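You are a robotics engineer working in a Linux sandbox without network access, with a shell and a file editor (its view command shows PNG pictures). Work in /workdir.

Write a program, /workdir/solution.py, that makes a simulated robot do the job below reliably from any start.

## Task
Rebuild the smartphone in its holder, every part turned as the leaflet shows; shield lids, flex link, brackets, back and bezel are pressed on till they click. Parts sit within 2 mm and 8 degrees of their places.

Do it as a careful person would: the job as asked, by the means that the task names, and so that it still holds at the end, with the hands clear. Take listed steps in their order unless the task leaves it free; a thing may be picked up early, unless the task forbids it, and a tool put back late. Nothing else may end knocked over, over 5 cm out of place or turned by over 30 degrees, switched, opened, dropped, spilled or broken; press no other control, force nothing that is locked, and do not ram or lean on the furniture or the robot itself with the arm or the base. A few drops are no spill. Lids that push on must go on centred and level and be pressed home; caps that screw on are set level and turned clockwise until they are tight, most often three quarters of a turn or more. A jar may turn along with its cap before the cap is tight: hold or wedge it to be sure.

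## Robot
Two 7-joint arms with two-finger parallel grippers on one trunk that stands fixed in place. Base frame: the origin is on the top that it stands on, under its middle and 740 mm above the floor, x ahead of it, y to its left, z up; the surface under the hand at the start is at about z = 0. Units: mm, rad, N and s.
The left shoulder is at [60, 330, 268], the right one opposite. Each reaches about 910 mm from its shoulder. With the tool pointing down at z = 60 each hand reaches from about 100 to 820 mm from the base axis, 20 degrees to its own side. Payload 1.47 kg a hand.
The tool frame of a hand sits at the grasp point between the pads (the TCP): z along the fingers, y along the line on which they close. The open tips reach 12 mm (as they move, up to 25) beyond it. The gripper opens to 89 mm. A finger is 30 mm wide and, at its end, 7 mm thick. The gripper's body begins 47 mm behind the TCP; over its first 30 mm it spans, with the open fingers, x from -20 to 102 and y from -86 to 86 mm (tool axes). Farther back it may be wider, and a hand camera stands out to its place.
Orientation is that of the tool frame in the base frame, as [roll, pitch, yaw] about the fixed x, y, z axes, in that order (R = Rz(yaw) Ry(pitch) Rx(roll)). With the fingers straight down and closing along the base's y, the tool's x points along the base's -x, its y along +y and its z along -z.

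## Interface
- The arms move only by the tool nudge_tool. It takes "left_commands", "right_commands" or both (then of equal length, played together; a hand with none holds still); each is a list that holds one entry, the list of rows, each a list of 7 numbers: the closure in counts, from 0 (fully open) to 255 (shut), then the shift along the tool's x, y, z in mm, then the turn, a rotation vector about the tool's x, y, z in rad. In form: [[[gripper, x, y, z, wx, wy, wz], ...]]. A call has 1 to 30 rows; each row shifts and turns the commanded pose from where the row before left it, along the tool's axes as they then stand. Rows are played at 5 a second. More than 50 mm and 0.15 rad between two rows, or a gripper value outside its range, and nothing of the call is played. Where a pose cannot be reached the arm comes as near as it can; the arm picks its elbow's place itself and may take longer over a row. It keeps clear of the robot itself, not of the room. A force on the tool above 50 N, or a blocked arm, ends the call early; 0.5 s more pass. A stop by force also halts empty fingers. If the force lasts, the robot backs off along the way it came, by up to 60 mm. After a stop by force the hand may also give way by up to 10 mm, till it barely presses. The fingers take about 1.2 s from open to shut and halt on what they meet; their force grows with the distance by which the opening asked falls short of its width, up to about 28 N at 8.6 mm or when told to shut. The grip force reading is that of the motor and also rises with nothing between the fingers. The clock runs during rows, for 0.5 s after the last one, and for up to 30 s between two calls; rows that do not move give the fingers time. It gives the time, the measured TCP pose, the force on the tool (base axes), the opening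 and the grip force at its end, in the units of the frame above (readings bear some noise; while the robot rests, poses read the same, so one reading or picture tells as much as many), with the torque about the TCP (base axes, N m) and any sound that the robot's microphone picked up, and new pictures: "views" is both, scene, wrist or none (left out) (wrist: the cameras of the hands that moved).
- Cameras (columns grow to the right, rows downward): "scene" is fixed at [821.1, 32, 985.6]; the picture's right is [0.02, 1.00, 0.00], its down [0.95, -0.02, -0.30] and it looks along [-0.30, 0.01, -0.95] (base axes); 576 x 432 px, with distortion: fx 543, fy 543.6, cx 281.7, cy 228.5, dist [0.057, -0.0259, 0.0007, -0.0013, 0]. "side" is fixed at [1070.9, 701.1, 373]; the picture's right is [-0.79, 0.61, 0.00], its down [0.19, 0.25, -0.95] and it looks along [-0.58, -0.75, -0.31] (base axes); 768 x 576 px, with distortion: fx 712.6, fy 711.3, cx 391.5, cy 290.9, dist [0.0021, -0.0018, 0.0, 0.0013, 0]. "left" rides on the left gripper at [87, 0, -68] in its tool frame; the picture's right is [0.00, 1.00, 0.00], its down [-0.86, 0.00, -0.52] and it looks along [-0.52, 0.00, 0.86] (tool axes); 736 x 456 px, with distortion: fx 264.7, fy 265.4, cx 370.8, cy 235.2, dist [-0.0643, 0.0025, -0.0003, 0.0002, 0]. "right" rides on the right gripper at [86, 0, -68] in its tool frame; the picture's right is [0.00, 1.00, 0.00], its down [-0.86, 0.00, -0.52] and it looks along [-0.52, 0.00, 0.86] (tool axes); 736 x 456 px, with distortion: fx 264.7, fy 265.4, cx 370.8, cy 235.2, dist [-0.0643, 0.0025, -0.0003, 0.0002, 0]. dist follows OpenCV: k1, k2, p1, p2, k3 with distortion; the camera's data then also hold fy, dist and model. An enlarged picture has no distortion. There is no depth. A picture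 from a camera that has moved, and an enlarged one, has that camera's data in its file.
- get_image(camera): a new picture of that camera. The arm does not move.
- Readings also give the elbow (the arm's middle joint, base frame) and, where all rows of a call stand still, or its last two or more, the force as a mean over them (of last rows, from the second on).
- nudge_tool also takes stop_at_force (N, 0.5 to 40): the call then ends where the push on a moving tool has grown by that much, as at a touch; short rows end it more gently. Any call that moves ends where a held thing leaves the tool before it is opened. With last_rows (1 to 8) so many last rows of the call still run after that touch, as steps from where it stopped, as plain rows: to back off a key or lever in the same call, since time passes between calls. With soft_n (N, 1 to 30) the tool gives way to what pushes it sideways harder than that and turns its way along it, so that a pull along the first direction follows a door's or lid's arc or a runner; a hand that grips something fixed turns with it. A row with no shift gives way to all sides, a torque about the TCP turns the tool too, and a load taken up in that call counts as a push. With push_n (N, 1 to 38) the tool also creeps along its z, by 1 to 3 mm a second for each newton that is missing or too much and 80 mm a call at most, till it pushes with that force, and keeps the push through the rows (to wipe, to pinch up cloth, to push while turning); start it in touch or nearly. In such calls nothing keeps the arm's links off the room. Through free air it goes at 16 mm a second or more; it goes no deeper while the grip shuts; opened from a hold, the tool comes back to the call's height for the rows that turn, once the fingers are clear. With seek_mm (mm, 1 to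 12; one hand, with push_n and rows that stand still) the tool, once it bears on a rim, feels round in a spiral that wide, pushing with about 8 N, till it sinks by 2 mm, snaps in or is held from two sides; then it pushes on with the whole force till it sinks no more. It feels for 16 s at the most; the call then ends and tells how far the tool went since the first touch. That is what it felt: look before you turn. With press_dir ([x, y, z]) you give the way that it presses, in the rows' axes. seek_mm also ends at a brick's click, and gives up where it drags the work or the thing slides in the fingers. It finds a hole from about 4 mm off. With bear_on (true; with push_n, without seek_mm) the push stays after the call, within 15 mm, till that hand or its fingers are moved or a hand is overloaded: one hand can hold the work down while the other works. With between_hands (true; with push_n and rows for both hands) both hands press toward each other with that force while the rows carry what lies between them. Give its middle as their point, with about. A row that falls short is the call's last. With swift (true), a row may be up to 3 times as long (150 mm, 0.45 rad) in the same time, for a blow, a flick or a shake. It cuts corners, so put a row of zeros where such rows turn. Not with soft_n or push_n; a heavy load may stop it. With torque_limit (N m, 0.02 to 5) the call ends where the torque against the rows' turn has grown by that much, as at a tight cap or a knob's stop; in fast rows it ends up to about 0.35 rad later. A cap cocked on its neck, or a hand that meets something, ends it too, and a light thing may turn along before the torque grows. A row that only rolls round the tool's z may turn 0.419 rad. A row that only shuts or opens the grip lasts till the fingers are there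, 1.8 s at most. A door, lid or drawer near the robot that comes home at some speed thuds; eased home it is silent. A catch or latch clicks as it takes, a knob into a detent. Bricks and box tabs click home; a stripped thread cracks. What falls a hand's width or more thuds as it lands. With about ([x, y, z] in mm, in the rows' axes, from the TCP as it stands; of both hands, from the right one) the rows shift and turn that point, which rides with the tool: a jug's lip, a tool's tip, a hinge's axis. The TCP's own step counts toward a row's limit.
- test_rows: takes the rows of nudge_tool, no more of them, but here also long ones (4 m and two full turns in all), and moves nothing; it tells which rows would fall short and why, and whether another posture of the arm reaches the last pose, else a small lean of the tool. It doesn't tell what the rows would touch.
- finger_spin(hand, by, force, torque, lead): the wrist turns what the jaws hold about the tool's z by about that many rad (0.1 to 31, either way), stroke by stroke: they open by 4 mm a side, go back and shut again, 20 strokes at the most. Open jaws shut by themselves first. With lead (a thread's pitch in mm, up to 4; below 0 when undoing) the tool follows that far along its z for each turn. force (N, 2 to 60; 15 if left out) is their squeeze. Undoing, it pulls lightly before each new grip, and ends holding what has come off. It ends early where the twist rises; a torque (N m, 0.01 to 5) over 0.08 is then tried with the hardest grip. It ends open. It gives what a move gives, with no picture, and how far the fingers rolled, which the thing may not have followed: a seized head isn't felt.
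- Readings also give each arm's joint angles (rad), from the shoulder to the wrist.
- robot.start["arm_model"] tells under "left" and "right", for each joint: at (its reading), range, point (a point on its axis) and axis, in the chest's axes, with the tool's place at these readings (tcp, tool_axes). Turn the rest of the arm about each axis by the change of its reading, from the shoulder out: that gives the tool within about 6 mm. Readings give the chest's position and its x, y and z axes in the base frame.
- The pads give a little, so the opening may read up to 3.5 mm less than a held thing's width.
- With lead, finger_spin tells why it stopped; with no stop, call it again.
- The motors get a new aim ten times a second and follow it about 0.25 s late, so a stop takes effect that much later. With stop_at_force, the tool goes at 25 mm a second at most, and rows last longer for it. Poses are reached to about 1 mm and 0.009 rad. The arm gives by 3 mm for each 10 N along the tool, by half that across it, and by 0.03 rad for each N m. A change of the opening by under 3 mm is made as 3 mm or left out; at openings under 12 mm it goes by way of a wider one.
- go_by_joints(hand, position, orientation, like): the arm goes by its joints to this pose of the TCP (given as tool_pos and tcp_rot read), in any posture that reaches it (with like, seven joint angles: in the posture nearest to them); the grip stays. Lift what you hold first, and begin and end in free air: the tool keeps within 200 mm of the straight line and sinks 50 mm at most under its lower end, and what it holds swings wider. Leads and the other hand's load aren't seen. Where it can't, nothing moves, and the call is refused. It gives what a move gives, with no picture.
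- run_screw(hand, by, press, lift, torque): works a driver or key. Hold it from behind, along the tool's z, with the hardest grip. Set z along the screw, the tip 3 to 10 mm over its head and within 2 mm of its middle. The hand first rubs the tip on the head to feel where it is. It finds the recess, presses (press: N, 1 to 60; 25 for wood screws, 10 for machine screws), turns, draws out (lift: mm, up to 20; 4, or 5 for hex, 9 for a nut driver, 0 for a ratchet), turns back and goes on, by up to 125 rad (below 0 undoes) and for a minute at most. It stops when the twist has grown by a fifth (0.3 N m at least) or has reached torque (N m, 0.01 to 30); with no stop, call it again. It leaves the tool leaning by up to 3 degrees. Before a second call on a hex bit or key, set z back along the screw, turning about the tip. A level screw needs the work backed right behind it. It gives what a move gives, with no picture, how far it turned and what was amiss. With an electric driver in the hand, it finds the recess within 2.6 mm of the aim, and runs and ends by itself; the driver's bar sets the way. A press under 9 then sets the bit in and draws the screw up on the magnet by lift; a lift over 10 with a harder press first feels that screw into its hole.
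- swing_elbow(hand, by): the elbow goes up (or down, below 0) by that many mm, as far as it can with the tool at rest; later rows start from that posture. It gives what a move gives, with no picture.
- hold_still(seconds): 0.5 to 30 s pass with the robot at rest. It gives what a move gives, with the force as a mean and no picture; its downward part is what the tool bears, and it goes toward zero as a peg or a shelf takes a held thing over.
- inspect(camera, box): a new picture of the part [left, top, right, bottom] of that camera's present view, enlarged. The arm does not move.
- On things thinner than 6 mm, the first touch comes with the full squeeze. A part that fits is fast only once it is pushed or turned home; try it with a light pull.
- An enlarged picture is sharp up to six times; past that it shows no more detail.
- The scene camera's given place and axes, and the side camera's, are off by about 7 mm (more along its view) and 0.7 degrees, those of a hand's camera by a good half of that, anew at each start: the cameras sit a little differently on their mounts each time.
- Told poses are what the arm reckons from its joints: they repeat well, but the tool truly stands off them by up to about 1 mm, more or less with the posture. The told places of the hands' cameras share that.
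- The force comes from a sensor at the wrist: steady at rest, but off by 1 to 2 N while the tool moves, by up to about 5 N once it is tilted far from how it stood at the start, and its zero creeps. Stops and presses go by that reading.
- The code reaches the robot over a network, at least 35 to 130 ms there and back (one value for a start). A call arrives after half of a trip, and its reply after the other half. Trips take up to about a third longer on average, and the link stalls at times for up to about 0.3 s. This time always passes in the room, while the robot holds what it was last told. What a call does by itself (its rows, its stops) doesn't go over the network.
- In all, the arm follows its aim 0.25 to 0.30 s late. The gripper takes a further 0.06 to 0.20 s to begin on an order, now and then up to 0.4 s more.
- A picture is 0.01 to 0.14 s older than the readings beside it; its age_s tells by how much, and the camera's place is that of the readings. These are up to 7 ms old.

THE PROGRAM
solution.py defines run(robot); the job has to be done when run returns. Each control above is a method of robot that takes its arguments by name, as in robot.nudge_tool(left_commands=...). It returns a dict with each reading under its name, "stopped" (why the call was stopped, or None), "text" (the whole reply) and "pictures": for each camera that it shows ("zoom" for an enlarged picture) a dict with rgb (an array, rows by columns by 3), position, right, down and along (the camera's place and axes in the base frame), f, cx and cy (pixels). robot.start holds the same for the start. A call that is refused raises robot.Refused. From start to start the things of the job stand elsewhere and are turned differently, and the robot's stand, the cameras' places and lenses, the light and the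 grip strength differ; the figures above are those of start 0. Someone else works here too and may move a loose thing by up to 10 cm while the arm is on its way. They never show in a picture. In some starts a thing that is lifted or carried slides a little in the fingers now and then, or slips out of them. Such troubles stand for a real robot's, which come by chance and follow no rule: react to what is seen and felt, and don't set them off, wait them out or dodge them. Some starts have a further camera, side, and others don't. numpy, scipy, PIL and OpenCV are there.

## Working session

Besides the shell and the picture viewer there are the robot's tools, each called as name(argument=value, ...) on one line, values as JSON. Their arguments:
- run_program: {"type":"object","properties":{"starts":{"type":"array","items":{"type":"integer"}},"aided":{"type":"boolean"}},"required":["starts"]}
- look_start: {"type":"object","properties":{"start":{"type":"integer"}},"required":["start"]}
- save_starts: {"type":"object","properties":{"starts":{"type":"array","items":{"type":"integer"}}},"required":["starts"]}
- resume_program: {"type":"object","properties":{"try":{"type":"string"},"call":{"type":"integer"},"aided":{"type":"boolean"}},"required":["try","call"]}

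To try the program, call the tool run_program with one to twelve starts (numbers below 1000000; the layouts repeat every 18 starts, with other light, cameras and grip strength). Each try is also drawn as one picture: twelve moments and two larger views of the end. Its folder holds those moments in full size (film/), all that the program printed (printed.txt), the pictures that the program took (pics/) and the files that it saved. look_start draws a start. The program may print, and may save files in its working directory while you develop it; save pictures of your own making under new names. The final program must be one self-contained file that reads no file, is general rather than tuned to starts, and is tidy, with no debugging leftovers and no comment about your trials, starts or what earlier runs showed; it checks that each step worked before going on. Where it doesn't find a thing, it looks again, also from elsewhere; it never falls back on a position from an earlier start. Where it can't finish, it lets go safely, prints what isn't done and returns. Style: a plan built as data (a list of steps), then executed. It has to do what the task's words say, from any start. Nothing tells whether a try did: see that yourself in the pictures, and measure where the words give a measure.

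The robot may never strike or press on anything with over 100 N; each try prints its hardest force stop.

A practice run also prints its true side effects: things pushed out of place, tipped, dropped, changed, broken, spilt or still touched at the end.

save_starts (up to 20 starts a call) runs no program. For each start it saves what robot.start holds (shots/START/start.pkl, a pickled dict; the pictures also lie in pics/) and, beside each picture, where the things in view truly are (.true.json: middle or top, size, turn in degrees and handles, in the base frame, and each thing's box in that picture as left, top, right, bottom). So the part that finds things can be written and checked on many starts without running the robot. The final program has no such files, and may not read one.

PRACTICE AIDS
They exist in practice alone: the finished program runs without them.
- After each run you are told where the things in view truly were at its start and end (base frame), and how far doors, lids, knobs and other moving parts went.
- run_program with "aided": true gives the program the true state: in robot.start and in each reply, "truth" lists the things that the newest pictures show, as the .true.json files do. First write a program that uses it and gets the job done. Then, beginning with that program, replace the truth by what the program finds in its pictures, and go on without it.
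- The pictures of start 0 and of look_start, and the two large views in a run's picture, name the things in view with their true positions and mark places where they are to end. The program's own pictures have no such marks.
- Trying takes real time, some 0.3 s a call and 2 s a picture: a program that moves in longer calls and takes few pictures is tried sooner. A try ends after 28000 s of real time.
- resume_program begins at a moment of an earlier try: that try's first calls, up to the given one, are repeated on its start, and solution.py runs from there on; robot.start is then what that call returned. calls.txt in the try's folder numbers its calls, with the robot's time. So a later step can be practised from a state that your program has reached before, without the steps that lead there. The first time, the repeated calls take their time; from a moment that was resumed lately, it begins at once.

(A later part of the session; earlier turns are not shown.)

```bash
cd /workdir && cat src/i_job.py
```

```text
# ---------------------------------------------------------------- fitting a part

ATTEMPTS = 12
HARDEST_PRESS = 40.0
GIVE, SIDE_GIVE, SAG = 0.3, 0.15, 0.025      # mm for each N: the arm along and across the tool, and the holder


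class Fitter:
    """Brings one part from wherever it lies into its seat."""

    def __init__(self, bench, stock, part):
        self.bench, self.stock, self.part = bench, stock, part
        self.held, self.failed = None, []
        self.moves = self.doubts = self.pushes = 0

    @property
    def arm(self):
        return self.bench.arm

    def run(self):
        part, trouble = self.part, "it would not lie flat"
        for arm in self.bench.arms:
            arm.heard = False
        for _ in range(ATTEMPTS):
            log('==', part.name, snap(self))  # DEV
            sighting, views = self.stock.seek(part)
            try:
                pose = self.on_frame(sighting, views)
                offset = part.offset(pose)
                if offset < 1.0 + 0.3 * part.clicks and self.doubts < 2:
                    self.doubts += 1
                elif offset < 8 and self.pushes < 4 and (self.failed or not part.tall):
                    self.push_home(pose)
                else:
                    grasp = self.choose(sighting, views[0])
                    self.take(sighting, grasp)
                    if not grasp.seat:
                        self.set_aside(grasp.pitch)
                        continue
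                    self.put_in(grasp)
                self.settle()
                self.stock.leads = [lead for lead in self.stock.leads if lead.part is not part]
                self.bench.seated.append(part)
                return
            except Setback as setback:
                trouble = setback
                log('SETBACK', setback)  # DEV
                self.let_go()
        raise Setback(trouble)

    def on_frame(self, sighting, views):
        """The part's pose in the frame's axes; if it lies on the frame, it is measured against that anew."""
        bench, shape = self.bench, self.part.shape
        if bench.on_holder(sighting.middle, -20):
            views = [bench.tied(view, shape.blocks(sighting.pose)) for view in views]
            if all(views):
                pose, _ = fit(views, shape, bench.frame.inv @ sighting.pose, (1, 1, 1, 0.1, 0.1, 0.1), blocks=bench.built())
                sighting.pose = bench.frame @ pose
                log('  on frame', fmt(Pose(self.part.seat).inv @ pose), round(_, 2))  # DEV
        return bench.frame.inv @ sighting.pose

    def let_go(self):
        """After a setback: set down what the hand still holds, and get clear."""
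        arm = self.arm
        if arm.holding:
            self.set_aside(0)
        else:
            arm.grip(min(FULL_WIDTH, arm.width + 4))
            arm.go(raised(arm.aim))

    def choose(self, sighting, view):
        """Pick the arm and the grasp: straight to the seat if the part lies well, else to a bare place first."""
        bench, part, pose = self.bench, self.part, sighting.pose
        around = bench.built(bench.frame) + self.stock.blocks(part)
        plan = Plan(view, sighting.middle, part.shape.radius + 30, 0.5)
        clutter = plan.clutter(part.shape.bounds(pose)) * (not bench.on_holder(sighting.middle))
        suspects = [(points, plan.sample(clutter, points) + 0.02) for points in self.failed]

        def rated(grasps):
            for grasp in grasps:
                tool = pose @ grasp.tool
                soles = tool(finger_soles(grasp.width, grasp.gap))
                cost = grasp.cost + 2 * max(0, -headroom(soles, around, 1.2) - grasp.spare)
                cost += min(1.5, 60 * plan.sample(clutter, soles[soles[:, 2] < soles[:, 2].min() + 1]).mean())
                cost += max(0, 4 - self.arm.leaflet.distance(soles).min())
                cost += sum(min(4, 8 * np.average(swept(tool, grasp, points), weights=odds)) for points, odds in suspects)
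                yield cost, grasp

        def best(grasps):
            winner = np.inf, None, None
            for cost, grasp in sorted(rated(grasps), key=lambda item: item[0]):
                for arm in bench.arms if cost < winner[0] else ():
                    total = cost + 0.2 * (arm is not bench.arm) + arm.strain(pose @ grasp.tool)
                    if grasp.seat and total < winner[0]:
                        total += arm.strain(bench.frames[arm] @ grasp.seat @ grasp.tool)
                    winner = min(winner, (total, arm, grasp), key=lambda option: option[0])
            return winner

        cost, arm, grasp = best(rough_grasps(part, pose))
        if pose.tilt < 0.07:
            grasps = [*seat_grasps(part, bench.built(), bench.tippy)]
            detour = min(g.cost for g in grasps) + 1.0 + 2 * self.moves + 3 * part.large
            cost, arm, grasp = min((cost + detour, arm, grasp), best(grasps), key=lambda option: option[0])
        if not grasp:
            raise Setback("it lies out of reach")
        log(' choose', arm.side, 'cost', round(cost, 2), round(grasp.cost, 2), 'w', grasp.width, 'tool', fmt(grasp.tool), 'seat', bool(grasp.seat), 'lift', round(grasp.lift, 2), round(grasp.floor, 2), 'pitch', grasp.pitch)  # DEV
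        keep('clutter', view, part=part.name, P=pose, G=pose @ grasp.tool, w=grasp.width, chart=np.packbits(clutter > 0), n=clutter.shape)  # DEV
        bench.use(arm)
        return grasp

    def refit(self, pose, within, margin=12):
        """Look at the part, which should be at the pose's height and within that far of it."""
        shape, view = self.part.shape, self.arm.look_at(self.part.shape, pose, margin)
        blocks = self.bench.built(self.bench.frame) if self.bench.on_holder(pose.p) else []
        starts = pose, search_near(view, shape, pose, within, max(0.4, shape.radius / 60))[1]
        seen, score = max((fit([view], shape, start, (1, 1, 0.02, 0.003, 0.003, 0.05), blocks=blocks) for start in starts),
                          key=lambda item: item[1])
        keep('refit', view, part=self.part.name, P=seen)  # DEV
        log('  refit', seen.p - pose.p, round(score, 2))  # DEV
        if score * colour_score([view], shape, seen, blocks) ** 0.7 < 0.35:
            raise Setback("it is no longer there")
        return seen

    def note_failure(self, grasp, why):
        self.failed.append(self.arm.pose(finger_soles(grasp.width, grasp.gap)))
        raise Setback(why)

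    def reach_round(self, pose, grasp):
        """Bring the open fingers down beside the part, gauging their height by touch; gives the part's pose."""
        arm, bench, shape = self.arm, self.bench, self.part.shape
        arm.set_opening(grasp.width + grasp.gap)
        tool = pose @ grasp.tool
        arm.travel(tool.moved(max(20, shape.bounds(pose).corners()[:, 2].max() - lowest(tool) + 15) * Z), tool)
        pose = self.refit(pose, 5)
        tool = pose @ grasp.tool
        bottom, top = np.sort(shape.bounds(pose).corners()[:, 2])[[0, -1]]
        arm.go(tool.moved((top + 8 - lowest(tool)) * Z))
        if bench.on_holder(pose.p):
            arm.feel(arm.tip_height - tool.p[2] + tip_length(arm.width), stride=1)
        else:
            stand = STAND_HEIGHT * (abs(bottom - STAND_HEIGHT - bench.mat) < 2)
            touched = arm.feel(arm.tip_height - bottom + stand + 2)
            error = min((arm.tip_height + height - bottom for height in (0, stand)), key=abs)
            if touched and grasp.seat and abs(error) < 1.3:
                pose = pose.moved(error * Z)
            log('  touch', touched, round(error, 2), arm.read('force'))  # DEV
        wanted = (pose @ grasp.tool).p[2] - tip_length(arm.width)
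        if arm.tip_height > wanted + grasp.spare:
            log('  above wanted', round(arm.tip_height - wanted, 2))  # DEV
            self.note_failure(grasp, "the fingers met something")
        for step in range(3):
            if abs(wanted - arm.tip_height) < 0.5 or (not step and arm.tip_height > wanted):
                break
            arm.rise(np.round(wanted - arm.tip_height))
        log('  depth error', round(wanted - arm.tip_height, 2))  # DEV
        return pose

    def take(self, sighting, grasp):
        """Pick the part up, and note its pose in the tool's axes."""
        arm, bench, part = self.arm, self.bench, self.part
        pose = self.reach_round(sighting.pose, grasp)
        if grasp.seat:
            pose = self.refit(pose, 1.5)
        if abs(pose.p[2] - STAND_HEIGHT - bench.mat) < 2 and pose.tilt < 0.07 and not bench.on_holder(pose.p):
            self.stock.stands.setdefault(part, pose)
        self.held = arm.pose.inv @ pose
        arm.grip(grasp.width - SQUEEZE)
        log('  shut', arm.width, arm.read('grip_force'), arm.read('force'))  # DEV
        if not (arm.holding and arm.rise(10) and arm.holding):
            self.note_failure(grasp, "the fingers lost it")
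        self.stock.clear(sighting)
        self.stock.expect(part, pose)
        self.failed, self.doubts, self.pushes = [], 0, 0
        if grasp.seat:
            if abs(arm.width - grasp.width) > 0.7:
                raise Setback("it sits askew in the fingers")
            grip = Pose((part.body.x, part.body.y, 0))
            squared = turn(-wrap(self.held.yaw, np.pi / 2) * Z) @ self.held.R
            self.held = Pose((self.held @ grip).p * (1, 0, 1), squared) @ grip.inv
            self.held = self.sight_held(arm.look_at(part.shape, arm.pose @ self.held), 1.0)

    def sight_held(self, view, leeway):
        """The held part's pose as the view has it; it must not have slid by more than leeway."""
        part, held = self.part, self.held
        seen, score = fit([view], part.shape, view.tool @ held, (1, 1, 0.05, 0.02, 0.02, 0.02), (14, 7, 3, 2, 1.5))
        keep('held', view, part=part.name, P=seen)  # DEV
        log('  held', (view.tool.inv @ seen).p - held.p, np.degrees(rotvec_of((view.tool.inv @ seen).R @ held.R.T)), round(score, 2), self.arm.width)  # DEV
        if score < 0.3 or np.linalg.norm((view.tool.inv @ seen).p - held.p) > leeway:
            raise Setback("it slid in the fingers")
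        return view.tool.inv @ seen

    def carry(self, goal, low):
        """Travel with the part; if it falls on the way, it is expected under the hand."""
        arm = self.arm
        try:
            arm.travel(goal, low)
        finally:
            if not arm.holding:
                pose = arm.pose @ self.held
                ground = self.bench.frame.p[2] if self.bench.on_holder(pose.p, -20) else self.bench.mat
                self.stock.expect(self.part, flat(*pose.p[:2], ground, pose.yaw))
        if not arm.holding:
            raise Setback("it slipped out of the fingers")

    def resting_places(self, pitch):
        """Where the held part may be set down, the best first: the cost, the place and the hand's yaw."""
        arm, stand = self.arm, self.stock.stands.get(self.part)
        if stand and not pitch:
            for yaw in stand.yaw - (upright(0, 0, 0, 0) @ self.held).yaw + np.pi * np.arange(2):
                yield -1, stand.p, yaw
        for cost, place in self.stock.bare_places(self.part, arm.pose.p):
            for wrist in (0, 0.5, -0.5, 1, -1, 1.5, -1.5):
                yield cost, np.array([*place[:2], self.bench.mat]), arm.outward(place) + wrist

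    def set_aside(self, pitch):
        """Set the held part down on its stand or on a bare place of the mat, with the hand tipped by pitch."""
        arm, bench, shape, held = self.arm, self.bench, self.part.shape, self.held
        things = bench.built(bench.frame) + self.stock.blocks(self.part)
        things += [Block(Pose(place), np.full(3, 8)) for place, _ in self.stock.spots]
        best = np.inf, None, None
        for cost, place, yaw in self.resting_places(pitch):
            if cost < best[0]:
                tool = upright(0, 0, 0, yaw, -pitch)
                bottom = min(lowest(tool), shape.bounds(tool @ held).corners()[:, 2].min())
                tool = tool.moved((*(place - (tool @ held)(shape.middle))[:2], place[2] - bottom))
                cost += max(0, 6 - min(np.min(thing.distance(tool(HAND[:, :3])) - HAND[:, 3]) for thing in things))
                if cost < best[0]:
                    best = min(best, (cost + arm.strain(tool), tool, place), key=lambda item: item[0])
        cost, tool, place = best
        if not tool:
            raise Setback("there is no bare place for it")
        log(' aside', round(cost, 2), fmt(tool))  # DEV
        self.moves += 1
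        self.carry(tool.moved(8 * Z), tool)
        touched = arm.feel(16)
        log('  down', touched, arm.pose.p - tool.p, arm.read('force'), arm.read('joint angles'))  # DEV
        pose = arm.pose @ held
        arm.grip(min(FULL_WIDTH, arm.width + 6))
        self.stock.expect(self.part, flat(*pose(shape.middle)[:2], place[2], pose.yaw))
        arm.go(raised(arm.aim))

    def steer(self, goal, tolerance):
        arm = self.arm
        for _ in range(5):
            error, shift, rotvec = best_step(arm.pose, self.held, goal, self.part)
            log('     steer', round(self.part.misfit(arm.pose @ self.held, goal), 2), round(error, 2), shift, np.round(rotvec / ANGLE_STEP))  # DEV
            if self.part.misfit(arm.pose @ self.held, goal) < max(tolerance, error + 0.03) and not shift[2]:
                return
            arm.play([arm.aim.moved(shift, rotvec)], still=2)

    def over_seat(self, grasp, hover):
        """Carry the part over its seat; gives the seat's exact pose."""
        arm, bench, part = self.arm, self.bench, self.part
        for _ in range(2):
            tool = bench.frame @ grasp.seat @ self.held.inv
            self.carry(tool.moved((hover + 5) * Z), tool)
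            view = arm.look_at(part.shape, arm.pose @ self.held, 30)
            seen = arm.pose @ self.sight_held(view, 0.6)
            frame = bench.sight_frame(view, part.shape.blocks(seen))
            if frame:
                keep('seat', view, part=part.name, P=seen, F=frame)  # DEV
                return frame @ grasp.seat
            bench.use(bench.other)
            try:
                bench.find_holder()
            finally:
                bench.use(arm)
        raise Setback("the holder keeps moving")

    def put_in(self, grasp):
        """Lower the part into its seat as far as the fingers allow, and let it go."""
        arm, part = self.arm, self.part
        clear = max(part.rim, grasp.lift)
        hover = grasp.floor if grasp.floor > clear else clear + 1.5
        seat = self.over_seat(grasp, hover)
        self.stock.expect(part, seat)
        for attempt in range(8):
            tolerance = 0.15 + 0.03 * attempt
            self.steer(seat.moved(hover * Z), tolerance)
            free, pose = arm.read("force")[2], arm.pose @ self.held
            log('  steered', fmt(seat.inv @ pose))  # DEV
            for _ in range(int(np.clip(hover - grasp.floor + 0.5, 0, 7))):
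                arm.rise(-1)
                pose = arm.pose @ self.held
                if arm.read("force")[2] - free > 1.5 or not arm.holding:
                    break
            log('     down', (seat.inv @ pose).p, round(part.misfit(pose, seat), 2), round(arm.read("force")[2] - free, 1))  # DEV
            if (seat.inv @ pose).p[2] < part.rim - 0.9 or part.misfit(pose, seat) < tolerance + 0.15 or not arm.holding:
                break
            arm.rise(2)
        arm.grip(grasp.width + RELEASE_GAP)
        arm.rise(25)

    def check(self):
        """See that the part is at its seat; gives how far off it is."""
        offset = self.bench.sight_seat(self.bench.examine(self.part), self.part)
        if offset > 2.6:
            raise Setback("it is not at its seat")
        return offset

    def push_home(self, pose):
        """Push a part that lies on the rim of its seat from the side, till it drops in."""
        arm, bench, part = self.arm, self.bench, self.part
        self.pushes += 1
        self.stock.expect(part, bench.frame @ Pose(part.seat))
        strokes = sorted(strokes_on(part, pose, bench.built()), key=lambda stroke: -stroke[0])[:12]
        merit, start, end = max(strokes, key=lambda stroke: stroke[0] - 0.3 * arm.strain(bench.frame @ stroke[1]))
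        arm.set_opening(0)
        arm.travel((bench.frame @ start).moved(12 * Z), bench.frame @ start)
        frame = bench.sight_frame(arm.look_at(FRAME, bench.frame), part.shape.blocks(bench.frame @ pose))
        if not frame:
            raise Setback("the holder has moved")
        start, end = frame @ start, frame @ end
        drop = np.floor(arm.tip_height - start.p[2] + tip_length(0))
        log('  push', fmt(Pose(part.seat).inv @ pose), round(merit, 2), fmt(frame.inv @ start), round(arm.tip_height - drop - frame.p[2], 2))  # DEV
        if not arm.go(arm.aim.moved(-drop * Z), stride=2, stop_at_force=2.5):
            raise Setback("the fingers met something")
        low, ahead, free = arm.aim, unit(end.p - start.p), arm.read("force")
        for _ in range(20):
            if (arm.pose.p - end.p) @ ahead > 0.2 * self.pushes or np.linalg.norm(arm.read("force") - free) > 9:
                break
            arm.go(arm.aim.moved(ahead), still=2)
            log('  pushed', round((arm.pose.p - end.p) @ ahead, 2), arm.read('force') - free, arm.reply['stopped'])  # DEV
        arm.go(low, low.moved(28 * Z), still=0)

    def press(self, spot):
        """Press with the shut fingers, ever harder if the part is to click; gives its height over its seat.

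        The arm bends sideways under the load, so each step also gives way to the sideways force.
        """
        arm, part, frame = self.arm, self.part, self.bench.frame
        top = np.add(part.seat, (*spot, part.top))
        options = sorted(presses_on(top, self.bench.built()), key=lambda option: -option[1])[:8]
        tool = frame @ max(options, key=lambda option: option[1] - 0.3 * arm.strain(frame @ option[0]))[0]
        arm.set_opening(0)
        arm.travel(tool.moved(7 * Z), tool)
        free = arm.read("force")
        arm.feel(10, stride=1)
        start = arm.aim
        for steps_left in range(14 if part.clicks else 1, -1, -1):
            force = arm.read("force") - free
            height = frame.inv((*arm.pose.p[:2], arm.tip_height))[2] - top[2] + SAG * force[2]
            step = min(2.0, GIVE * ((HARDEST_PRESS if part.clicks else 7) - force[2]))
            if start is arm.aim: log('     touch', round(height, 2), force)  # DEV
            if arm.heard or height > 2.8 or step < 0.5 or not steps_left:
                break
            arm.play([arm.aim.moved((*(1.5 * SIDE_GIVE * force[:2]), -step))], still=2)
        log('     press', round(height, 2), force, arm.heard, arm.reply['stopped'] or '')  # DEV
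        arm.go(start, start.moved(25 * Z), still=0)
        return height

    def settle(self):
        """Make sure that the part is home: by its click if it has one, else by sight."""
        offset = self.check()
        if self.part.clicks:
            heights = [self.press(spot) for spot in self.part.spots if not self.arm.heard]
            home = self.arm.heard or (self.doubts and max(heights) < 0.35)
        else:
            if 1.0 < offset < 1.9:
                self.press((0, 0))
                offset = self.check()
            home = offset < 1.0 + 0.3 * self.doubts
        if not home:
            raise Setback("it did not go home")
```

```bash
cd /workdir && cat src/a_geom.py src/b_model.py
```

```text
"""Rebuild the smartphone in its holder, step by step as the leaflet shows."""
import copy
import itertools
from dataclasses import dataclass
from functools import cached_property, partial

import cv2
import numpy as np
from scipy.spatial.transform import Rotation


class Setback(Exception):
    """A step did not work and may be tried anew."""


# ---------------------------------------------------------------- geometry

X, Y, Z = np.eye(3)


def unit(v):
    return v / np.maximum(np.linalg.norm(v, axis=-1, keepdims=True), 1e-12)


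def turn(rotvec):
    return cv2.Rodrigues(np.asarray(rotvec, float))[0]


def rotvec_of(R):
    return Rotation.from_matrix(R).as_rotvec()


def wrap(angle, period=2 * np.pi):
    return (angle + period / 2) % period - period / 2


def apart(a, b):
    """The distance between two places as seen from above."""
    return np.hypot(a[0] - b[0], a[1] - b[1])


class Pose:
    """A rigid placement: axes R and origin p."""

    def __init__(self, p=(0, 0, 0), R=np.eye(3)):
        self.p, self.R = np.array(p, float), np.array(R, float)

    def __matmul__(self, other):
        return Pose(self.p + self.R @ other.p, self.R @ other.R)

    def __call__(self, points):
        return np.asarray(points, float) @ self.R.T + self.p

    @property
    def inv(self):
        return Pose(-self.R.T @ self.p, self.R.T)

    @property
    def yaw(self):
        return np.arctan2(self.R[1, 0], self.R[0, 0])

    @property
    def tilt(self):
        return np.arccos(np.clip(self.R[2, 2], -1, 1))

    def moved(self, shift, rotvec=(0, 0, 0)):
        """Shifted and turned about its own origin, both in the outer axes."""
        return Pose(self.p + shift, turn(rotvec) @ self.R)


def flat(x, y, z, yaw=0.0):
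    return Pose((x, y, z), turn(yaw * Z))


@dataclass
class Block:
    """An oriented box that hides things or stands in the way."""
    pose: Pose
    half: np.ndarray

    def corners(self):
        return self.pose(np.array(list(itertools.product((-1, 1), repeat=3))) * self.half)

    def distance(self, points):
        return np.linalg.norm(np.maximum(np.abs(self.pose.inv(points)) - self.half, 0), axis=-1)

    def crossed(self, points, eye, margin=0.0):
        """Which of the lines from the points to the eye pass through the box."""
        local = self.pose.inv
        a = local(points)
        d = local(eye) - a
        d[np.abs(d) < 1e-9] = 1e-9
        t = np.stack([(s * (self.half + margin) - a) / d for s in (-1, 1)])
        enter, leave = t.min(0).max(1), t.max(0).min(1)
        return (enter < leave) & (leave > 0) & (enter < 1)

    def headroom(self, points, margin):
        """How far the points can sink before one that is within margin of the box's outline meets its top."""
        local = flat(*self.pose.p, self.pose.yaw).inv
        half = np.abs(local.R @ self.pose.R) @ self.half
        q = local(points)
        return np.min(q[np.all(np.abs(q[:, :2]) < half[:2] + margin, axis=1), 2], initial=np.inf) - half[2]


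def headroom(points, blocks, margin):
    middle = points.mean(0)
    radius = np.linalg.norm(points - middle, axis=1).max() + 2 * margin
    return min((b.headroom(points, margin) for b in blocks
                if np.hypot(*(b.pose.p - middle)[:2]) < radius + np.linalg.norm(b.half)), default=np.inf)


def block(pose, lo, hi):
    lo, hi = np.array(lo, float), np.array(hi, float)
    return Block(pose @ Pose((lo + hi) / 2), np.abs(hi - lo) / 2)


class View:
    """An undistorted picture from a hand's camera, with the boxes that stand before it."""

    def __init__(self, picture, tool, camera, zoom, blocks):
        self.tool, self.told_f, self.blocks = tool, picture["f"], blocks
        self.centre = np.array([picture["cx"], picture["cy"]])
        self.rgb = cv2.GaussianBlur(np.asarray(picture["rgb"], np.float32), (0, 0), 0.7)
        self.size = np.array(self.rgb.shape[1::-1])
        self.correct(camera, zoom)

    @cached_property
    def field(self):
        return cv2.GaussianBlur(edge_field(np.sqrt(self.rgb + 10), 0.02), (0, 0), 2)

    def correct(self, camera, zoom):
        self.pose, self.f = self.tool @ camera, self.told_f * zoom

    def relative_to(self, pose):
        """The same view in the axes of a pose."""
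        view = copy.copy(self)
        view.pose, view.blocks = pose.inv @ self.pose, [Block(pose.inv @ b.pose, b.half) for b in self.blocks]
        return view

    def project(self, points):
        q = (points - self.pose.p) @ self.pose.R
        return self.centre + self.f * q[..., :2] / np.maximum(q[..., 2:], 1.0)

    def on_plane(self, pixels, z):
        q = (np.atleast_2d(pixels) - self.centre) / self.f
        d = np.column_stack([q, np.ones(len(q))]) @ self.pose.R.T
        return self.pose.p + d * (z - self.pose.p[2]) / np.minimum(d[:, 2:], -1e-3)

    def pixels_per_mm(self, point):
        return self.f / max((point - self.pose.p) @ self.pose.R[:, 2], 1.0)

    def inside(self, pixels, border=4):
        return np.all((pixels > border) & (pixels < self.size - 1 - border), axis=-1)

    def sees(self, points, blocks=(), margin=0.4):
        seen = self.inside(self.project(points))
        for b in (*self.blocks, *blocks):
            seen &= ~b.crossed(points, self.pose.p, margin)
        return seen

    def hidden(self, pixels):
        """Which pixels show the boxes that stand before the camera."""
        mask = np.zeros(self.size[::-1], np.uint8)
        for b in self.blocks:
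            outline = cv2.convexHull(np.clip(self.project(b.corners()), -9999, 9999).astype(np.int32))
            cv2.fillConvexPoly(mask, outline, 1)
        cells = np.clip(pixels, 0, self.size - 1).astype(int)
        return cv2.dilate(mask, np.ones((9, 9)))[cells[..., 1], cells[..., 0]] > 0

    def sample(self, pixels):
        shape = pixels.shape[:-1]
        grid = pixels.reshape(shape[0], -1, 2).astype(np.float32)
        out = cv2.remap(self.rgb, grid, None, cv2.INTER_LINEAR, borderMode=cv2.BORDER_REPLICATE)
        return out.reshape(*shape, 3)


# ---------------------------------------------------------------- shapes and their edges

@dataclass
class Box:
    """A solid piece of a thing; bevel is the radius of its edges, corner that of its outline."""
    x: float
    y: float
    w: float
    h: float
    z0: float
    z1: float
    colour: str = None
    bevel: float = 0.0
    corner: float = 0.0
    outline: bool = True


@dataclass
class Mark:
    """A flat patch on top of a thing: a rectangle, or a disc of diameter w where h is None."""
    x: float
    y: float
    w: float
    h: float
    z: float
    colour: str = None
    sides: str = "+x-x+y-y"

    def holds(self, points, margin):
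        d = np.abs(points[:, :2] - (self.x, self.y))
        if self.h is None:
            return np.hypot(*d.T) < self.w / 2 + margin
        return np.all(d < np.array([self.w, self.h]) / 2 + margin, axis=1)


def spread(length, step):
    count = max(2, int(round(length / step)))
    return ((np.arange(count) + 0.5) / count - 0.5) * length


class Shape:
    """The edges and colours by which a thing is recognised. Its origin is the middle of its underside."""

    def __init__(self, *pieces, step=None):
        self.boxes = [p for p in pieces if isinstance(p, Box)]
        self.marks = [p for p in pieces if isinstance(p, Mark)]
        lo = np.min([(b.x - b.w / 2, b.y - b.h / 2, b.z0) for b in self.boxes], axis=0)
        hi = np.max([(b.x + b.w / 2, b.y + b.h / 2, b.z1) for b in self.boxes], axis=0)
        self.size, self.middle = hi - lo, (hi + lo) / 2
        self.radius = np.hypot(*self.size[:2]) / 2
        step = step or float(np.clip(self.radius / 14, 0.7, 2.0))
        rows = []
        for index, piece in enumerate(pieces):
            edges = self._box_edges if isinstance(piece, Box) else self._mark_edges
            rows += [np.hstack([*row, index]) for row in edges(piece, step)]
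        rows = np.array(rows)
        self.point, self.along, self.face_a, self.face_b = (rows[:, i:i + 3] for i in (0, 3, 6, 9))
        self.bevel, self.is_mark, self.piece = rows[:, 12], rows[:, 13] > 0, rows[:, 14].astype(int)
        self.pieces = pieces
        self.opaque = [(pieces.index(box), own) for box, own in zip(self.boxes, self.blocks(Pose()))
                       if len(self.boxes) > 1 and (box.outline or box.colour)]
        rows = np.array([np.hstack([*row, index]) for index, piece in enumerate(pieces) if piece.colour
                         for row in self._surface(piece, 1.5 * step)]).reshape(-1, 7)
        for index, mark in enumerate(pieces):
            if isinstance(mark, Mark):
                rows = rows[~(mark.holds(rows, 0.4) & (rows[:, 5] > 0) & (rows[:, 6] < index))]
        self.dot, self.facing, self.owner = rows[:, :3], rows[:, 3:6], rows[:, 6].astype(int)

    @staticmethod
    def _surface(piece, step):
        if isinstance(piece, Mark):
            dots = np.array([(piece.x + x, piece.y + y, piece.z) for x in spread(piece.w - 0.8, step)
                             for y in spread((piece.h or piece.w) - 0.8, step)])
            return [(dot, Z) for dot in dots[piece.holds(dots, -0.4)]]
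        middle = np.array([piece.x, piece.y, (piece.z0 + piece.z1) / 2])
        size = np.array([piece.w, piece.h, piece.z1 - piece.z0])
        return [(middle + sign * size * out / 2 + a * np.roll(out, 1) + b * np.roll(out, 2), sign * out)
                for out in np.eye(3) for sign in (-1, 1)
                for a in spread(0.85 * size @ np.roll(out, 1), step) for b in spread(0.85 * size @ np.roll(out, 2), step)]

    @staticmethod
    def _box_edges(box, step):
        if not box.outline:
            return
        middle = np.array([box.x, box.y, (box.z0 + box.z1) / 2])
        half = np.array([box.w, box.h, box.z1 - box.z0]) / 2
        corner = max(box.corner, box.bevel)
        for k, (i, j) in enumerate(((1, 2), (0, 2), (0, 1))):
            radius, end = (corner, box.bevel) if k == 2 else (box.bevel, corner)
            length = 2 * (half[k] - end) - 0.6
            if length < 1.0:
                continue
            for si, sj in itertools.product((-1, 1), repeat=2):
                a, b, along = si * np.eye(3)[i], sj * np.eye(3)[j], np.eye(3)[k]
                base = middle + a * (half[i] - radius) + b * (half[j] - radius)
                for t in spread(length, step):
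                    yield base + t * along, along, a, b, radius, 0

    @staticmethod
    def _mark_edges(mark, step):
        middle = np.array([mark.x, mark.y, mark.z])
        if mark.h is None:
            for angle in spread(2 * np.pi, min(2 * step / mark.w, 1.0)):
                out = np.array([np.cos(angle), np.sin(angle), 0])
                yield middle + out * mark.w / 2, np.cross(Z, out), Z, out, 0, 1
            return
        for name, out, depth, length in (("+x", X, mark.w, mark.h), ("-x", -X, mark.w, mark.h),
                                         ("+y", Y, mark.h, mark.w), ("-y", -Y, mark.h, mark.w)):
            if name in mark.sides:
                for t in spread(length - min(1.0, length / 3), step):
                    yield middle + out * depth / 2 + t * np.cross(Z, out), np.cross(Z, out), Z, out, 0, 1

    def bounds(self, pose):
        return Block(pose @ Pose(self.middle), self.size / 2)

    def blocks(self, pose):
        return [block(pose, (b.x - b.w / 2, b.y - b.h / 2, b.z0), (b.x + b.w / 2, b.y + b.h / 2, b.z1))
                for b in self.boxes]

    def contour(self, eye):
        """Index, place and outward direction of the edge points that show from an eye in the shape's axes."""
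        sight = unit(eye - self.point)
        a, b = np.sum(sight * self.face_a, 1), np.sum(sight * self.face_b, 1)
        shown = np.where(self.is_mark, a > 0.2, a * b < 0)
        out = unit(np.cross(self.along, sight))
        out *= np.sign(np.sum(out * (self.face_b + self.face_a * ~self.is_mark[:, None]), 1))[:, None]
        points = self.point + out * self.bevel[:, None]
        index = np.flatnonzero(shown & self._clear(points + 0.3 * (sight + out), self.piece, eye))
        return index, points[index], out[index]

    def _clear(self, points, owners, eye):
        clear = np.ones(len(points), bool)
        for index, own in self.opaque:
            clear &= ~own.crossed(points, eye, -0.1) | (owners == index)
        return clear

    def colours(self, view, pose, blocks=()):
        """For each coloured piece that shows: the name of its colour, and the colours that the view has there."""
        eye = pose.inv(view.pose.p)
        shown = (np.sum(unit(eye - self.dot) * self.facing, 1) > 0.3) & self._clear(self.dot, self.owner, eye)
        shown &= view.sees(pose(self.dot), blocks)
        return [(self.pieces[index].colour, view.sample(view.project(pose(self.dot[shown & (self.owner == index)]))))
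                for index in np.unique(self.owner[shown])]


@dataclass
class Edges:
    """Edge points of a shape and where a view shows them."""
    view: View
    trust: np.ndarray
    points: np.ndarray
    normals: np.ndarray
    found: np.ndarray
    weight: np.ndarray

    def misses(self, pose):
        return np.sum((self.view.project(pose(self.points)) - self.found) * self.normals, 1)


def find_edges(view, shape, pose, reach, blocks=()):
    """Look across every visible edge of the shape, up to reach pixels away, for the step in colour."""
    index, points, out = shape.contour(pose.inv(view.pose.p))
    seen = view.sees(pose(points), blocks)
    index, points, out = index[seen], points[seen], out[seen]
    pixels = view.project(pose(points))
    if not len(index):
        return Edges(view, np.zeros(0), points, pixels, pixels, np.zeros(0))
    along = unit(view.project(pose(points + 0.1 * shape.along[index])) - pixels)
    normals = along[:, ::-1] * (1, -1)
    normals *= np.sign(np.sum((view.project(pose(points + out)) - pixels) * normals, 1))[:, None]
    t = np.arange(-np.ceil(reach) - 1.5, np.ceil(reach) + 1.6, 0.5)
    line = pixels[:, None] + normals[:, None] * t[:, None]
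    profile = sum(view.sample(line + k * along[:, None]) for k in (-2, -1, 0, 1, 2)) / 5
    slope = np.linalg.norm(profile[:, 3:] - profile[:, :-3], axis=2)
    t = (t[3:] + t[:-3]) / 2
    left, peak, right = slope[:, :-2], slope[:, 1:-1], slope[:, 2:]
    merit = np.where((peak >= left) & (peak >= right), np.sqrt(peak) * np.exp(-0.5 * (t[1:-1] / reach) ** 2), 0)
    row, k = np.arange(len(index)), merit.argmax(1)
    left, peak, right = left[row, k], peak[row, k], right[row, k]
    shift = t[1:-1][k] + 0.5 * np.clip(0.5 * (left - right) / np.minimum(left - 2 * peak + right, -1e-6), -1, 1)
    weight = np.clip((peak - 3) / 9, 0, 1) * (merit[row, k] > 0)
    trust = np.where(shape.is_mark[index], 1, 0.4)
    return Edges(view, trust, points, normals, pixels + normals * shift[:, None], weight)


def solve(misses, x, weight, prior, scale, rounds=2):
    """Robust least squares: misses(x) in pixels, with prior(x) in standard deviations."""
    for _ in range(rounds):
        def both(y):
            return np.concatenate([misses(y), prior(y)])
        r = both(x)
        J = np.column_stack([(both(x + 1e-5 * e) - r) / 1e-5 for e in np.eye(len(x))])
        step, w = np.zeros(len(x)), np.ones(len(r))
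        for _ in range(5):
            w[:len(weight)] = weight / (1 + ((r + J @ step)[:len(weight)] / scale) ** 2) / scale ** 2 / 4
            step = -np.linalg.solve(J.T @ (J * w[:, None]) + 1e-9 * np.eye(len(x)), J.T @ (w * r))
        x = x + step
    return x


def fit(views, shape, pose, slack=(3, 3, 3, 0.1, 0.1, 0.2), reaches=(6, 3, 2, 1.5), blocks=(), riders=()):
    """The pose at which the shape's edges match the views, and the share of them that do.

    slack tells how far (mm, rad, outer axes) the answer may stray from the given pose;
    riders are further shapes, each with its place on the first.
    """
    members = [(shape, Pose()), *riders]
    middle = Pose(shape.middle)

    def placed(x):
        return (pose @ middle).moved(x[:3], x[3:]) @ middle.inv

    def misses(x):
        whole = placed(x)
        return np.concatenate([e.misses(whole @ place) for e, place in edges])

    x = np.zeros(6)
    for reach in reaches:
        solids = [member.blocks(placed(x) @ place) for member, place in members]
        edges = [(find_edges(view, member, placed(x) @ place, reach,
                             [*blocks, *(b for other in solids if other is not own for b in other)]), place)
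                 for view in views for (member, place), own in zip(members, solids)]
        weight = np.concatenate([e.weight * e.trust for e, _ in edges])
        if len(weight) < 8:
            return pose, 0.0
        x = solve(misses, x, weight, lambda y: y / slack, reach / 3, rounds=1)
    hits = [e.weight * (np.abs(e.misses(placed(x) @ place)) < 0.8 + 0.12 * e.view.pixels_per_mm(pose.p))
            for e, place in edges]
    return placed(x), float(np.concatenate(hits).mean())


NEUTRAL = np.array([-0.06, 0.02])
HUES = {"black": (0, 0), "silver": (0, 0), "white": (0, 0), "gold": (0.17, -0.72), "copper": (0.43, -0.62),
        "red": (0.9, 0), "purple": (0.2, 0.42), "blue": (-0.28, 0.4), "teal": (-0.8, 0), "green": (-0.4, -0.16)}


def likeness(name, rgb):
    """How well (0 to 1) colours suit their name; glare may wash a colour out."""
    hue, light = np.array(HUES[name]), rgb.max(1)
    tint = np.log((rgb[:, ::2] + 8) / (rgb[:, 1:2] + 8)) - NEUTRAL
    strength = np.clip(tint @ hue / (hue @ hue + 1e-9), np.interp(light, (190, 245), (0.5, 0)), 1.8)
    suits = np.exp(-0.5 * np.sum((tint - strength[:, None] * hue) ** 2, 1) / (0.16 + 0.1 * strength * np.linalg.norm(hue)) ** 2)
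    if name == "black":
        return suits * np.interp(light, (120, 190), (1, 0))
    return suits * (1 if hue.any() else np.interp(light, (50, 100), (0, 1)))


def colour_score(views, shape, pose, blocks=()):
    """How well the views show the shape's colours in their places; small pieces count for more than their size."""
    pieces = [likeness(*piece) for view in views for piece in shape.colours(view, pose, blocks)]
    weights = np.sqrt([len(piece) for piece in pieces])
    return float(weights @ [piece.mean() for piece in pieces] / weights.sum()) if pieces else 0.0
```

```bash
cd /workdir && cat src/c_parts.py src/f_grasp.py src/j_plan.py
```

```text
# ---------------------------------------------------------------- the phone, as the leaflet shows it
# Places are in the frame's axes: x to the right, y to the top end, z up from the frame's face.

POCKET_DEPTH, PLAY, BOARD_TOP, GUIDE_HEIGHT = 2.2, 0.25, 3.2, 2.1
FRAME_HEIGHT, STAND_HEIGHT = 26.0, 9.0
SIGNS = (-1, 1)


@dataclass(eq=False)
class Part:
    """A part and how it goes in."""
    name: str
    shape: Shape
    seat: tuple
    turns: int = 2                  # ways round that look alike
    clicks: bool = False
    tippy: bool = False             # a finger that meets it may flip it out of its seat
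    tall: bool = False              # it can be taken again from the rim of its seat
    depth: float = 3.5              # how far the finger tips reach down its sides
    rim: float = POCKET_DEPTH       # height of the walls that guide it
    sides: tuple = (0, 1, 2, 3)     # quarter turns of the hand in which it may be taken
    spots: tuple = ((0, 0),)        # where it is pressed
    ends: int = 1                   # how many of its boxes have a seat of their own
    body: Box = None                # what the fingers take
    top: float = None               # height at which it is pressed
    foot: tuple = None              # what goes between the walls

    def __post_init__(self):
        self.body = self.body or self.shape.boxes[0]
        self.foot = self.foot or (self.body.w, self.body.h)
        self.top = self.top or self.shape.size[2]

    def seats(self):
        return [flat(*self.seat, 2 * np.pi * k / self.turns) for k in range(self.turns)]

    @property
    def large(self):
        return self.shape.radius > 20

    def corners(self):
        return np.array([(i * self.foot[0] / 2, j * self.foot[1] / 2, 0) for i in SIGNS for j in SIGNS])

    def misfit(self, pose, goal):
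        """The largest sideways error of a corner of its foot."""
        return np.abs(goal.inv(pose(self.corners())) - self.corners())[:, :2].max()

    def offset(self, pose):
        """How far a corner of its foot is from its place, given its pose in the frame's axes; height counts less."""
        errors = (seat.inv(pose(self.corners())) - self.corners() for seat in self.seats())
        return min(np.abs(error * (1, 1, 0.65)).max() for error in errors)


def guide(x, y, w, h, z, height=GUIDE_HEIGHT, colour=None):
    return Box(x, y, w, h, z, z + height, colour, outline=False)


def corner_guides(x, y, w, h, z, height=GUIDE_HEIGHT, colour=None):
    return [piece for i in SIGNS for j in SIGNS for piece in (
        guide(x + i * (w / 2 + 1), y + j * (h / 2 - 0.6), 1.4, 4.4, z, height, colour),
        guide(x + i * (w / 2 - 0.6), y + j * (h / 2 + 1), 4.4, 1.4, z, height, colour))]


def socket(y):
    return [Mark(0, y, 10.05, 2.6, BOARD_TOP + 0.1, "gold"),
            *(guide(i * 6.5, y, 1.4, 7, BOARD_TOP, colour="black") for i in SIGNS)]


def module(name, x, y, w, h, height, colour, *marks):
    shape = Shape(Box(0, 0, w, h, 0, height, colour, bevel=0.85), *marks)
    return Part(name, shape, (x, y, -POCKET_DEPTH), turns=4 if w == h else 2, tippy=True, tall=True)


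def board(name, x, y, w, h, rim, colour, *pieces):
    shape = Shape(Box(0, 0, w + 2 * rim, h + 2 * rim, POCKET_DEPTH, BOARD_TOP, colour, bevel=0.3, corner=1.3),
                  Box(0, 0, w, h, 0, POCKET_DEPTH, outline=False), *pieces)
    return Part(name, shape, (x, y, -POCKET_DEPTH), turns=1, depth=2.8, sides=(1, 3), foot=(w, h))


def lid(name, x, w, h, colour):
    shape = Shape(Box(0, 0, w, h, 0, 3, colour, bevel=0.6),
                  *(Mark(i * (w / 2 - 3), j * (h / 2 - 3), 1.2, None, 3.05) for i in SIGNS for j in SIGNS))
    return Part(name, shape, (x, 39, BOARD_TOP - POCKET_DEPTH), clicks=True, depth=3.1)


def bracket(name, y, h, colour):
    shape = Shape(Box(0, 0, 59.4, h, 4.4, 5.4, colour, bevel=0.2),
                  *(Box(i * 28.7, 0, 2, h, 0, 4.4, colour, bevel=0.2) for i in SIGNS))
    return Part(name, shape, (0, y, 0), clicks=True, tall=True, sides=(1, 3), body=Box(0, 0, 59.4, h, 0, 5.4))


EARPIECE = module("earpiece", 20.5, 59, 12, 9, 5, "white", Mark(0, 0, 8.05, 5.05, 5.1, "black"))
FRONT_CAMERA = module("front camera", 8, 59, 8, 10, 6, "black", Mark(0, 0, 5.05, 6.05, 6.1, "copper"))
WIDE_CAMERA = module("wide camera", -4.5, 59, 12, 12, 5.5, "gold", Box(0, 0, 7, 7, 5.5, 6.8, outline=False),
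                     Mark(0, 0, 9, None, 6.3, "black"), Mark(0, 0, 4.2, None, 6.8, "blue"))
MAIN_CAMERA = module("main camera", -20, 59, 14, 14, 5.5, "silver", Box(0, 0, 9, 9, 5.5, 6.8, outline=False),
                     Mark(0, 0, 11, None, 6.3, "black"), Mark(0, 0, 5.2, None, 6.8, "blue"))
CHARGING_BOARD = board("charging board", 0, -57, 20, 14, 1, "blue", *socket(4),
                       Box(0, -5.5, 8.9, 6.9, BOARD_TOP, 6, "silver", bevel=0.9))
JACK = module("headphone jack", 19, -57, 9, 16, 6, "blue", Mark(0, 0, 3.05, 12.05, 6.1, "gold"))
RINGER = module("ringer", -20, -57, 13, 16, 6, "black", Mark(0, 0, 9.05, 11.05, 6.1, "silver"))
VIBRATOR = module("vibration unit", 23, -35, 10, 13, 5, "silver", Mark(0, 0, 10, 3.05, 5.1, "red", "+y-y"))
ANTENNA = module("antenna", 23, -14.5, 8, 20, 5, "purple", Mark(0, 0, 2.05, 16.05, 5.1, "gold"))
FINGERPRINT = module("fingerprint sensor", 23, 6, 11, 11, 5, "gold", Mark(0, 0, 8, None, 5.1, "black"))
MAIN_BOARD = board("main board", 0, 34, 50, 26, 2, "green", *socket(-10.5),
                   Mark(-13, 5, 14.05, 9.05, BOARD_TOP + 0.1, "black"),
                   Mark(14, 5, 9.05, 7.05, BOARD_TOP + 0.1, "black"),
                   *corner_guides(-13, 5, 20, 13, BOARD_TOP, colour="gold"),
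                   *corner_guides(14, 5, 15, 11, BOARD_TOP, colour="gold"))
BATTERY = Part("battery", Shape(Box(0, 0, 42, 60, 0, 5, "black", bevel=0.8), Mark(0, 26.5, 42, 7, 5.1, "gold", "-y")),
               (-6, -15, -POCKET_DEPTH), turns=1)
FLEX = Part("flex link", Shape(*(Box(0, i * 38.25, 11, 7, 0, 3, "black", bevel=0.4) for i in SIGNS),
                               *(Mark(0, i * 38.25, 9.05, 5.05, 3.1, "silver") for i in SIGNS),
                               Box(0, 0, 9, 69.5, 2.5, 2.9, outline=False), Mark(0, 0, 9, 69.5, 2.9, "copper", "+x-x")),
            (0, -14.75, BOARD_TOP - POCKET_DEPTH), clicks=True, depth=3.3, sides=(1, 3),
            spots=((0, 0), (0, 38.25), (0, -38.25)), ends=2, foot=(11, 83.5))
SMALL_LID = lid("small shield lid", 14, 15, 11, "copper")
LARGE_LID = lid("large shield lid", -13, 20, 13, "silver")
BLACK_BRACKET = bracket("black bracket", -53, 14, "black")
SILVER_BRACKET = bracket("silver bracket", 23.5, 8.6, "silver")
BACK = Part("back", Shape(Box(0, 0, 64, 140, 0, 6.7, "teal", bevel=0.5, corner=2.5),
                          Mark(-20, 59, 11, None, 6.75, "black"), Mark(-4.5, 59, 8.9, None, 6.75, "black"),
                          Mark(23, 6, 9, None, 6.75), *corner_guides(-12.25, 59, 33, 17, 6.7, 1.4)),
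            (0, 0, 0), turns=1, clicks=True, tall=True, depth=5, top=6.7)
BEZEL = Part("bezel", Shape(Box(0, 0, 33, 17, 0, 2.6, "black", bevel=0.5, corner=3),
                            *(Mark(i * 7.75, 0, d, None, z) for i in SIGNS for d, z in ((11.1, 2.6), (7.8, 3.0)))),
             (-12.25, 59, 6.7), clicks=True, depth=3.1, rim=1.4)

LEAFLET = [
    (EARPIECE, FRONT_CAMERA, WIDE_CAMERA, MAIN_CAMERA),
    (CHARGING_BOARD, JACK, RINGER),
    (VIBRATOR, ANTENNA, FINGERPRINT),
    (MAIN_BOARD,),
    (BATTERY,),
    (SMALL_LID, LARGE_LID, FLEX),
    (BLACK_BRACKET, SILVER_BRACKET),
    (BACK,),
    (BEZEL,),
]
PARTS = [part for panel in LEAFLET for part in panel]

FRAME = Shape(
    Box(0, 0, 64, 140, -6, 0, outline=False),
    Box(0, 0, 110, 190, -26, -14, bevel=0.85, corner=6),
    *(Box(0, i * 76, 39, 12, -14, -1, outline=False) for i in SIGNS),
    Box(0, -91, 16, 18, -14, 2, outline=False),
    *(guide(i * 30, y, 1.4, 4, 0) for i in SIGNS for y in (48, -43)),
    *(guide(i * 12, j * 68, 3.2, 1.4, 0) for i in SIGNS for j in SIGNS),
    *(Mark(*p.seat[:2], p.foot[0] + 2 * PLAY, p.foot[1] + 2 * PLAY, 0) for p in PARTS if not p.clicks),
    step=1.5)
HOLDER = Shape(*FRAME.pieces, Mark(0, 0, 68, 144, 0), step=2)

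SHEET = Shape(Box(0, 0, 420, 297, 0, 0.1, outline=False), Mark(0, 0, 420, 297, 0), step=8)
SHEET_LEAN = Pose(10 * Z, turn(np.pi / 2 * Z) @ turn(1.035 * X)) @ Pose((0, 148.5, 0))


# ---------------------------------------------------------------- choosing grasps

PICK_GAP, RELEASE_GAP, SQUEEZE = 5.0, 3.0, 2.0
STEEPEST = 1.25


@dataclass
class Grasp:
    """How the hand holds a part: the tool's pose in the part's axes, and where the part is then taken."""
    tool: Pose
    width: float
    cost: float
    gap: float = PICK_GAP
    spare: float = 0.6      # how much higher the fingers may stay
    seat: Pose = None       # None: the part is only set aside
    lift: float = 0.0       # how far above its seat the fingers come to rest on something
    floor: float = 0.0      # how far above its seat they have to stay, lest they upset a neighbour
    pitch: float = 0.0      # how far the hand tips as it sets it aside


def seat_grasps(part, blocks, tippy):
    """The grasps on a part that lies flat, rated by how far the fingers let it go in (frame axes)."""
    body = part.body
    for side in part.sides:
        width = (body.h, body.w)[side % 2]
        for offset in np.arange(-10.5, 11, 1.5) if width + PICK_GAP < FULL_WIDTH else ():
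            tool = upright(body.x, body.y, body.z1 - part.depth + tip_length(width), side * np.pi / 2)
            tool = tool @ Pose((offset, 0, 0))
            soles = tool(finger_soles(width, RELEASE_GAP))
            for seat in part.seats():
                lift = max(0.0, -headroom(seat(soles), blocks, 0.3))
                floor = 1.2 - headroom(seat(soles), tippy, 0.3)
                height = max(lift, floor, part.rim - 1.4)
                room = min((b.distance(seat(soles) + height * Z).min() for b in tippy), default=np.inf)
                cost = 0.003 * offset ** 2 + height + max(0, 2 - room)
                yield Grasp(tool, width, cost, seat=seat, lift=lift, floor=floor)


def rough_grasps(part, pose):
    """The grasps that bring a part, however it lies, to a bare place and a step nearer to lying flat.

    A part on its side or back is taken at the fingers' corner, so that the tipped hand can set it down.
    """
    body = part.body
    corners = block(pose, (body.x - body.w / 2, body.y - body.h / 2, body.z0),
                    (body.x + body.w / 2, body.y + body.h / 2, body.z1)).corners()
    middle, up = corners.mean(0), pose.R[:, 2]
    for side in part.sides:
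        axis, width = pose.R @ turn(side * np.pi / 2 * Z) @ Y, (body.h, body.w)[side % 2]
        if abs(axis[2]) > 0.5 or width + PICK_GAP > FULL_WIDTH:
            continue
        top = corners[:, 2].max() - abs(axis[2]) * width
        depth = max(part.depth, 0.6 * (top - corners[:, 2].min()))
        tool = upright(*middle[:2], top - depth + tip_length(width), np.arctan2(-axis[0], axis[1]))
        lean = np.arctan2(up @ tool.R[:, 0], up[2])
        gap = np.ptp(corners @ tool.R[:, 1]) - width + PICK_GAP
        cost = 3 * abs(axis[2]) + (up[2] < -0.5) * (width < max(body.w, body.h))
        if abs(lean) < 0.87:
            options = [(offset, 0.0) for offset in np.arange(-12, 12.1, 1.5)]
        else:
            options = [(offset, STEEPEST) for offset in (10, 11.5)] if not -2.6 < lean < 0 else []
        for offset, pitch in options:
            yield Grasp(pose.inv @ tool @ Pose((offset, 0, 0)), width, cost + 0.004 * offset ** 2, gap,
                        spare=depth - min(part.depth, 3.5) + 0.6, pitch=pitch)


def presses_on(top, blocks):
    """Poses of the shut fingers on the spot top, each with the room that is left over other things."""
    for side in range(4):
        for offset in (0, -4, 4, -8, 8):
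            tool = upright(top[0], top[1], top[2] + tip_length(0), side * np.pi / 2) @ Pose((offset, 0, 0))
            yield tool, min(headroom(tool(finger_soles(0)), blocks, 0.7), 0.8) - 0.02 * abs(offset)


def strokes_on(part, pose, blocks):
    """Sideways strokes of the shut fingers that push a part back over its seat: merit, start and end (frame axes)."""
    seat = min(part.seats(), key=partial(part.misfit, pose))
    for box, side in itertools.product(part.shape.boxes[:part.ends], range(4)):
        tool = seat @ upright(box.x, box.y, tip_length(0), side * np.pi / 2)
        corners = pose([(box.x + i * box.w / 2, box.y + j * box.h / 2, box.z1) for i in SIGNS for j in SIGNS])
        reach, half = tool.inv(corners)[:, 1], (box.h, box.w)[side % 2] / 2
        overhang, edge = reach.max() - half, corners[np.argsort(reach)[2:], 2].mean() - seat.p[2]
        for offset in np.arange(-12, 12.1, 3):
            end = tool @ Pose((offset, half + TIP_THICKNESS, 0))
            start = end @ Pose((0, max(overhang, 0) + 2, 0))
            soles = np.vstack([each(finger_soles(0)) for each in (start, end)])
            lift = max(edge - 4.5, 0.3 - headroom(soles, blocks, 0.3))
            need = np.clip(overhang, 0, 2) + 0.1 * overhang + edge - box.z1
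            merit = need + np.interp(edge - lift, (0.3, 1, 3.5), (-3, 0, 0.8)) - 0.02 * abs(offset)
            yield merit, start.moved(lift * Z), end.moved(lift * Z)


def swept(tool, grasp, points):
    """Which of the points lie under the open fingers."""
    x, y, _ = np.abs(tool.inv(points)).T
    return (x < 17.5) & (y > grasp.width / 2 - 1) & (y < (grasp.width + grasp.gap) / 2 + 8.5)


def best_step(tool, held, goal, part):
    """The step that brings a held part nearest to its goal, and the error that remains.

    The arm moves by whole millimetres and half degrees, so a slight lean makes up the fractions.
    """
    corners = part.corners()
    level = np.round(rotvec_of(goal.R @ (tool @ held).R.T) / ANGLE_STEP)
    steps = []
    for lean in itertools.product(range(-3, 4), range(-3, 4), range(-1, 2)):
        rotvec = (level + lean) * ANGLE_STEP
        pose = tool.moved(0, rotvec) @ held
        shift = np.round(goal.p - pose.p)
        errors = goal.inv(pose(corners) + shift) - corners
        error = np.abs(errors[:, :2]).max()
        steps.append((error + 0.15 * np.ptp(errors[:, 2]), error, shift, rotvec))
    return min(steps, key=lambda step: step[0])[1:]


# ---------------------------------------------------------------- the plan

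def make_plan(bench, stock):
    """The job as a list of steps: what each achieves, how often it is tried, and its action with the arguments."""
    def fit_part(part):
        Fitter(bench, stock, part).run()

    def review():
        displaced = bench.displaced()
        for part in displaced:
            bench.seated.remove(part)
            stock.expect(part, bench.frame @ Pose(part.seat))
        for part in displaced:
            fit_part(part)

    plan = [("find the leaflet", 1, bench.find_leaflet), ("find the holder", 2, bench.find_holder)]
    for arm in bench.arms:
        plan += [(f"gauge the {arm.side} camera", 3, bench.calibrate, arm.side),
                 (f"gauge the {arm.side} finger tips", 3, bench.gauge_tips)]
        plan += [("survey the table", 2, stock.survey, y) for y in STATIONS if y * arm.sign > 0]
    for panel in LEAFLET:
        plan += [(f"fit the {part.name}", 1, fit_part, part) for part in panel]
        if BACK not in panel and BEZEL not in panel:
            plan.append(("check the parts in the frame", 1, review))
    return plan


def carry_out(step):
    """Gives what went wrong at the last try, or None when the step is done."""
    _, tries, action, *arguments = step
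    trouble = None
    for _ in range(tries):
        try:
            return action(*arguments)
        except Setback as setback:
            trouble = setback
            log('STEP SETBACK', setback)  # DEV
    return trouble


def withdraw(bench):
    """Set down whatever a hand holds, and park both."""
    for arm in sorted(bench.arms, key=lambda each: each is not bench.arm):
        if arm.holding:
            arm.feel(arm.tip_height + 2)
            arm.grip(arm.width + 6)
        try:
            bench.park(arm)
        except Setback:
            arm.rise(100)


def run(robot):
    bench = Bench(robot)
    plan = make_plan(bench, Stock(bench))
    for number, step in enumerate(plan):
        trouble = carry_out(step)
        if trouble:
            print(f"Could not {step[0]}: {trouble}.")
            print("Not done:", "; ".join(dict.fromkeys(later[0] for later in plan[number:])))
            break
    else:
        print("The phone is rebuilt.")
    withdraw(bench)
```

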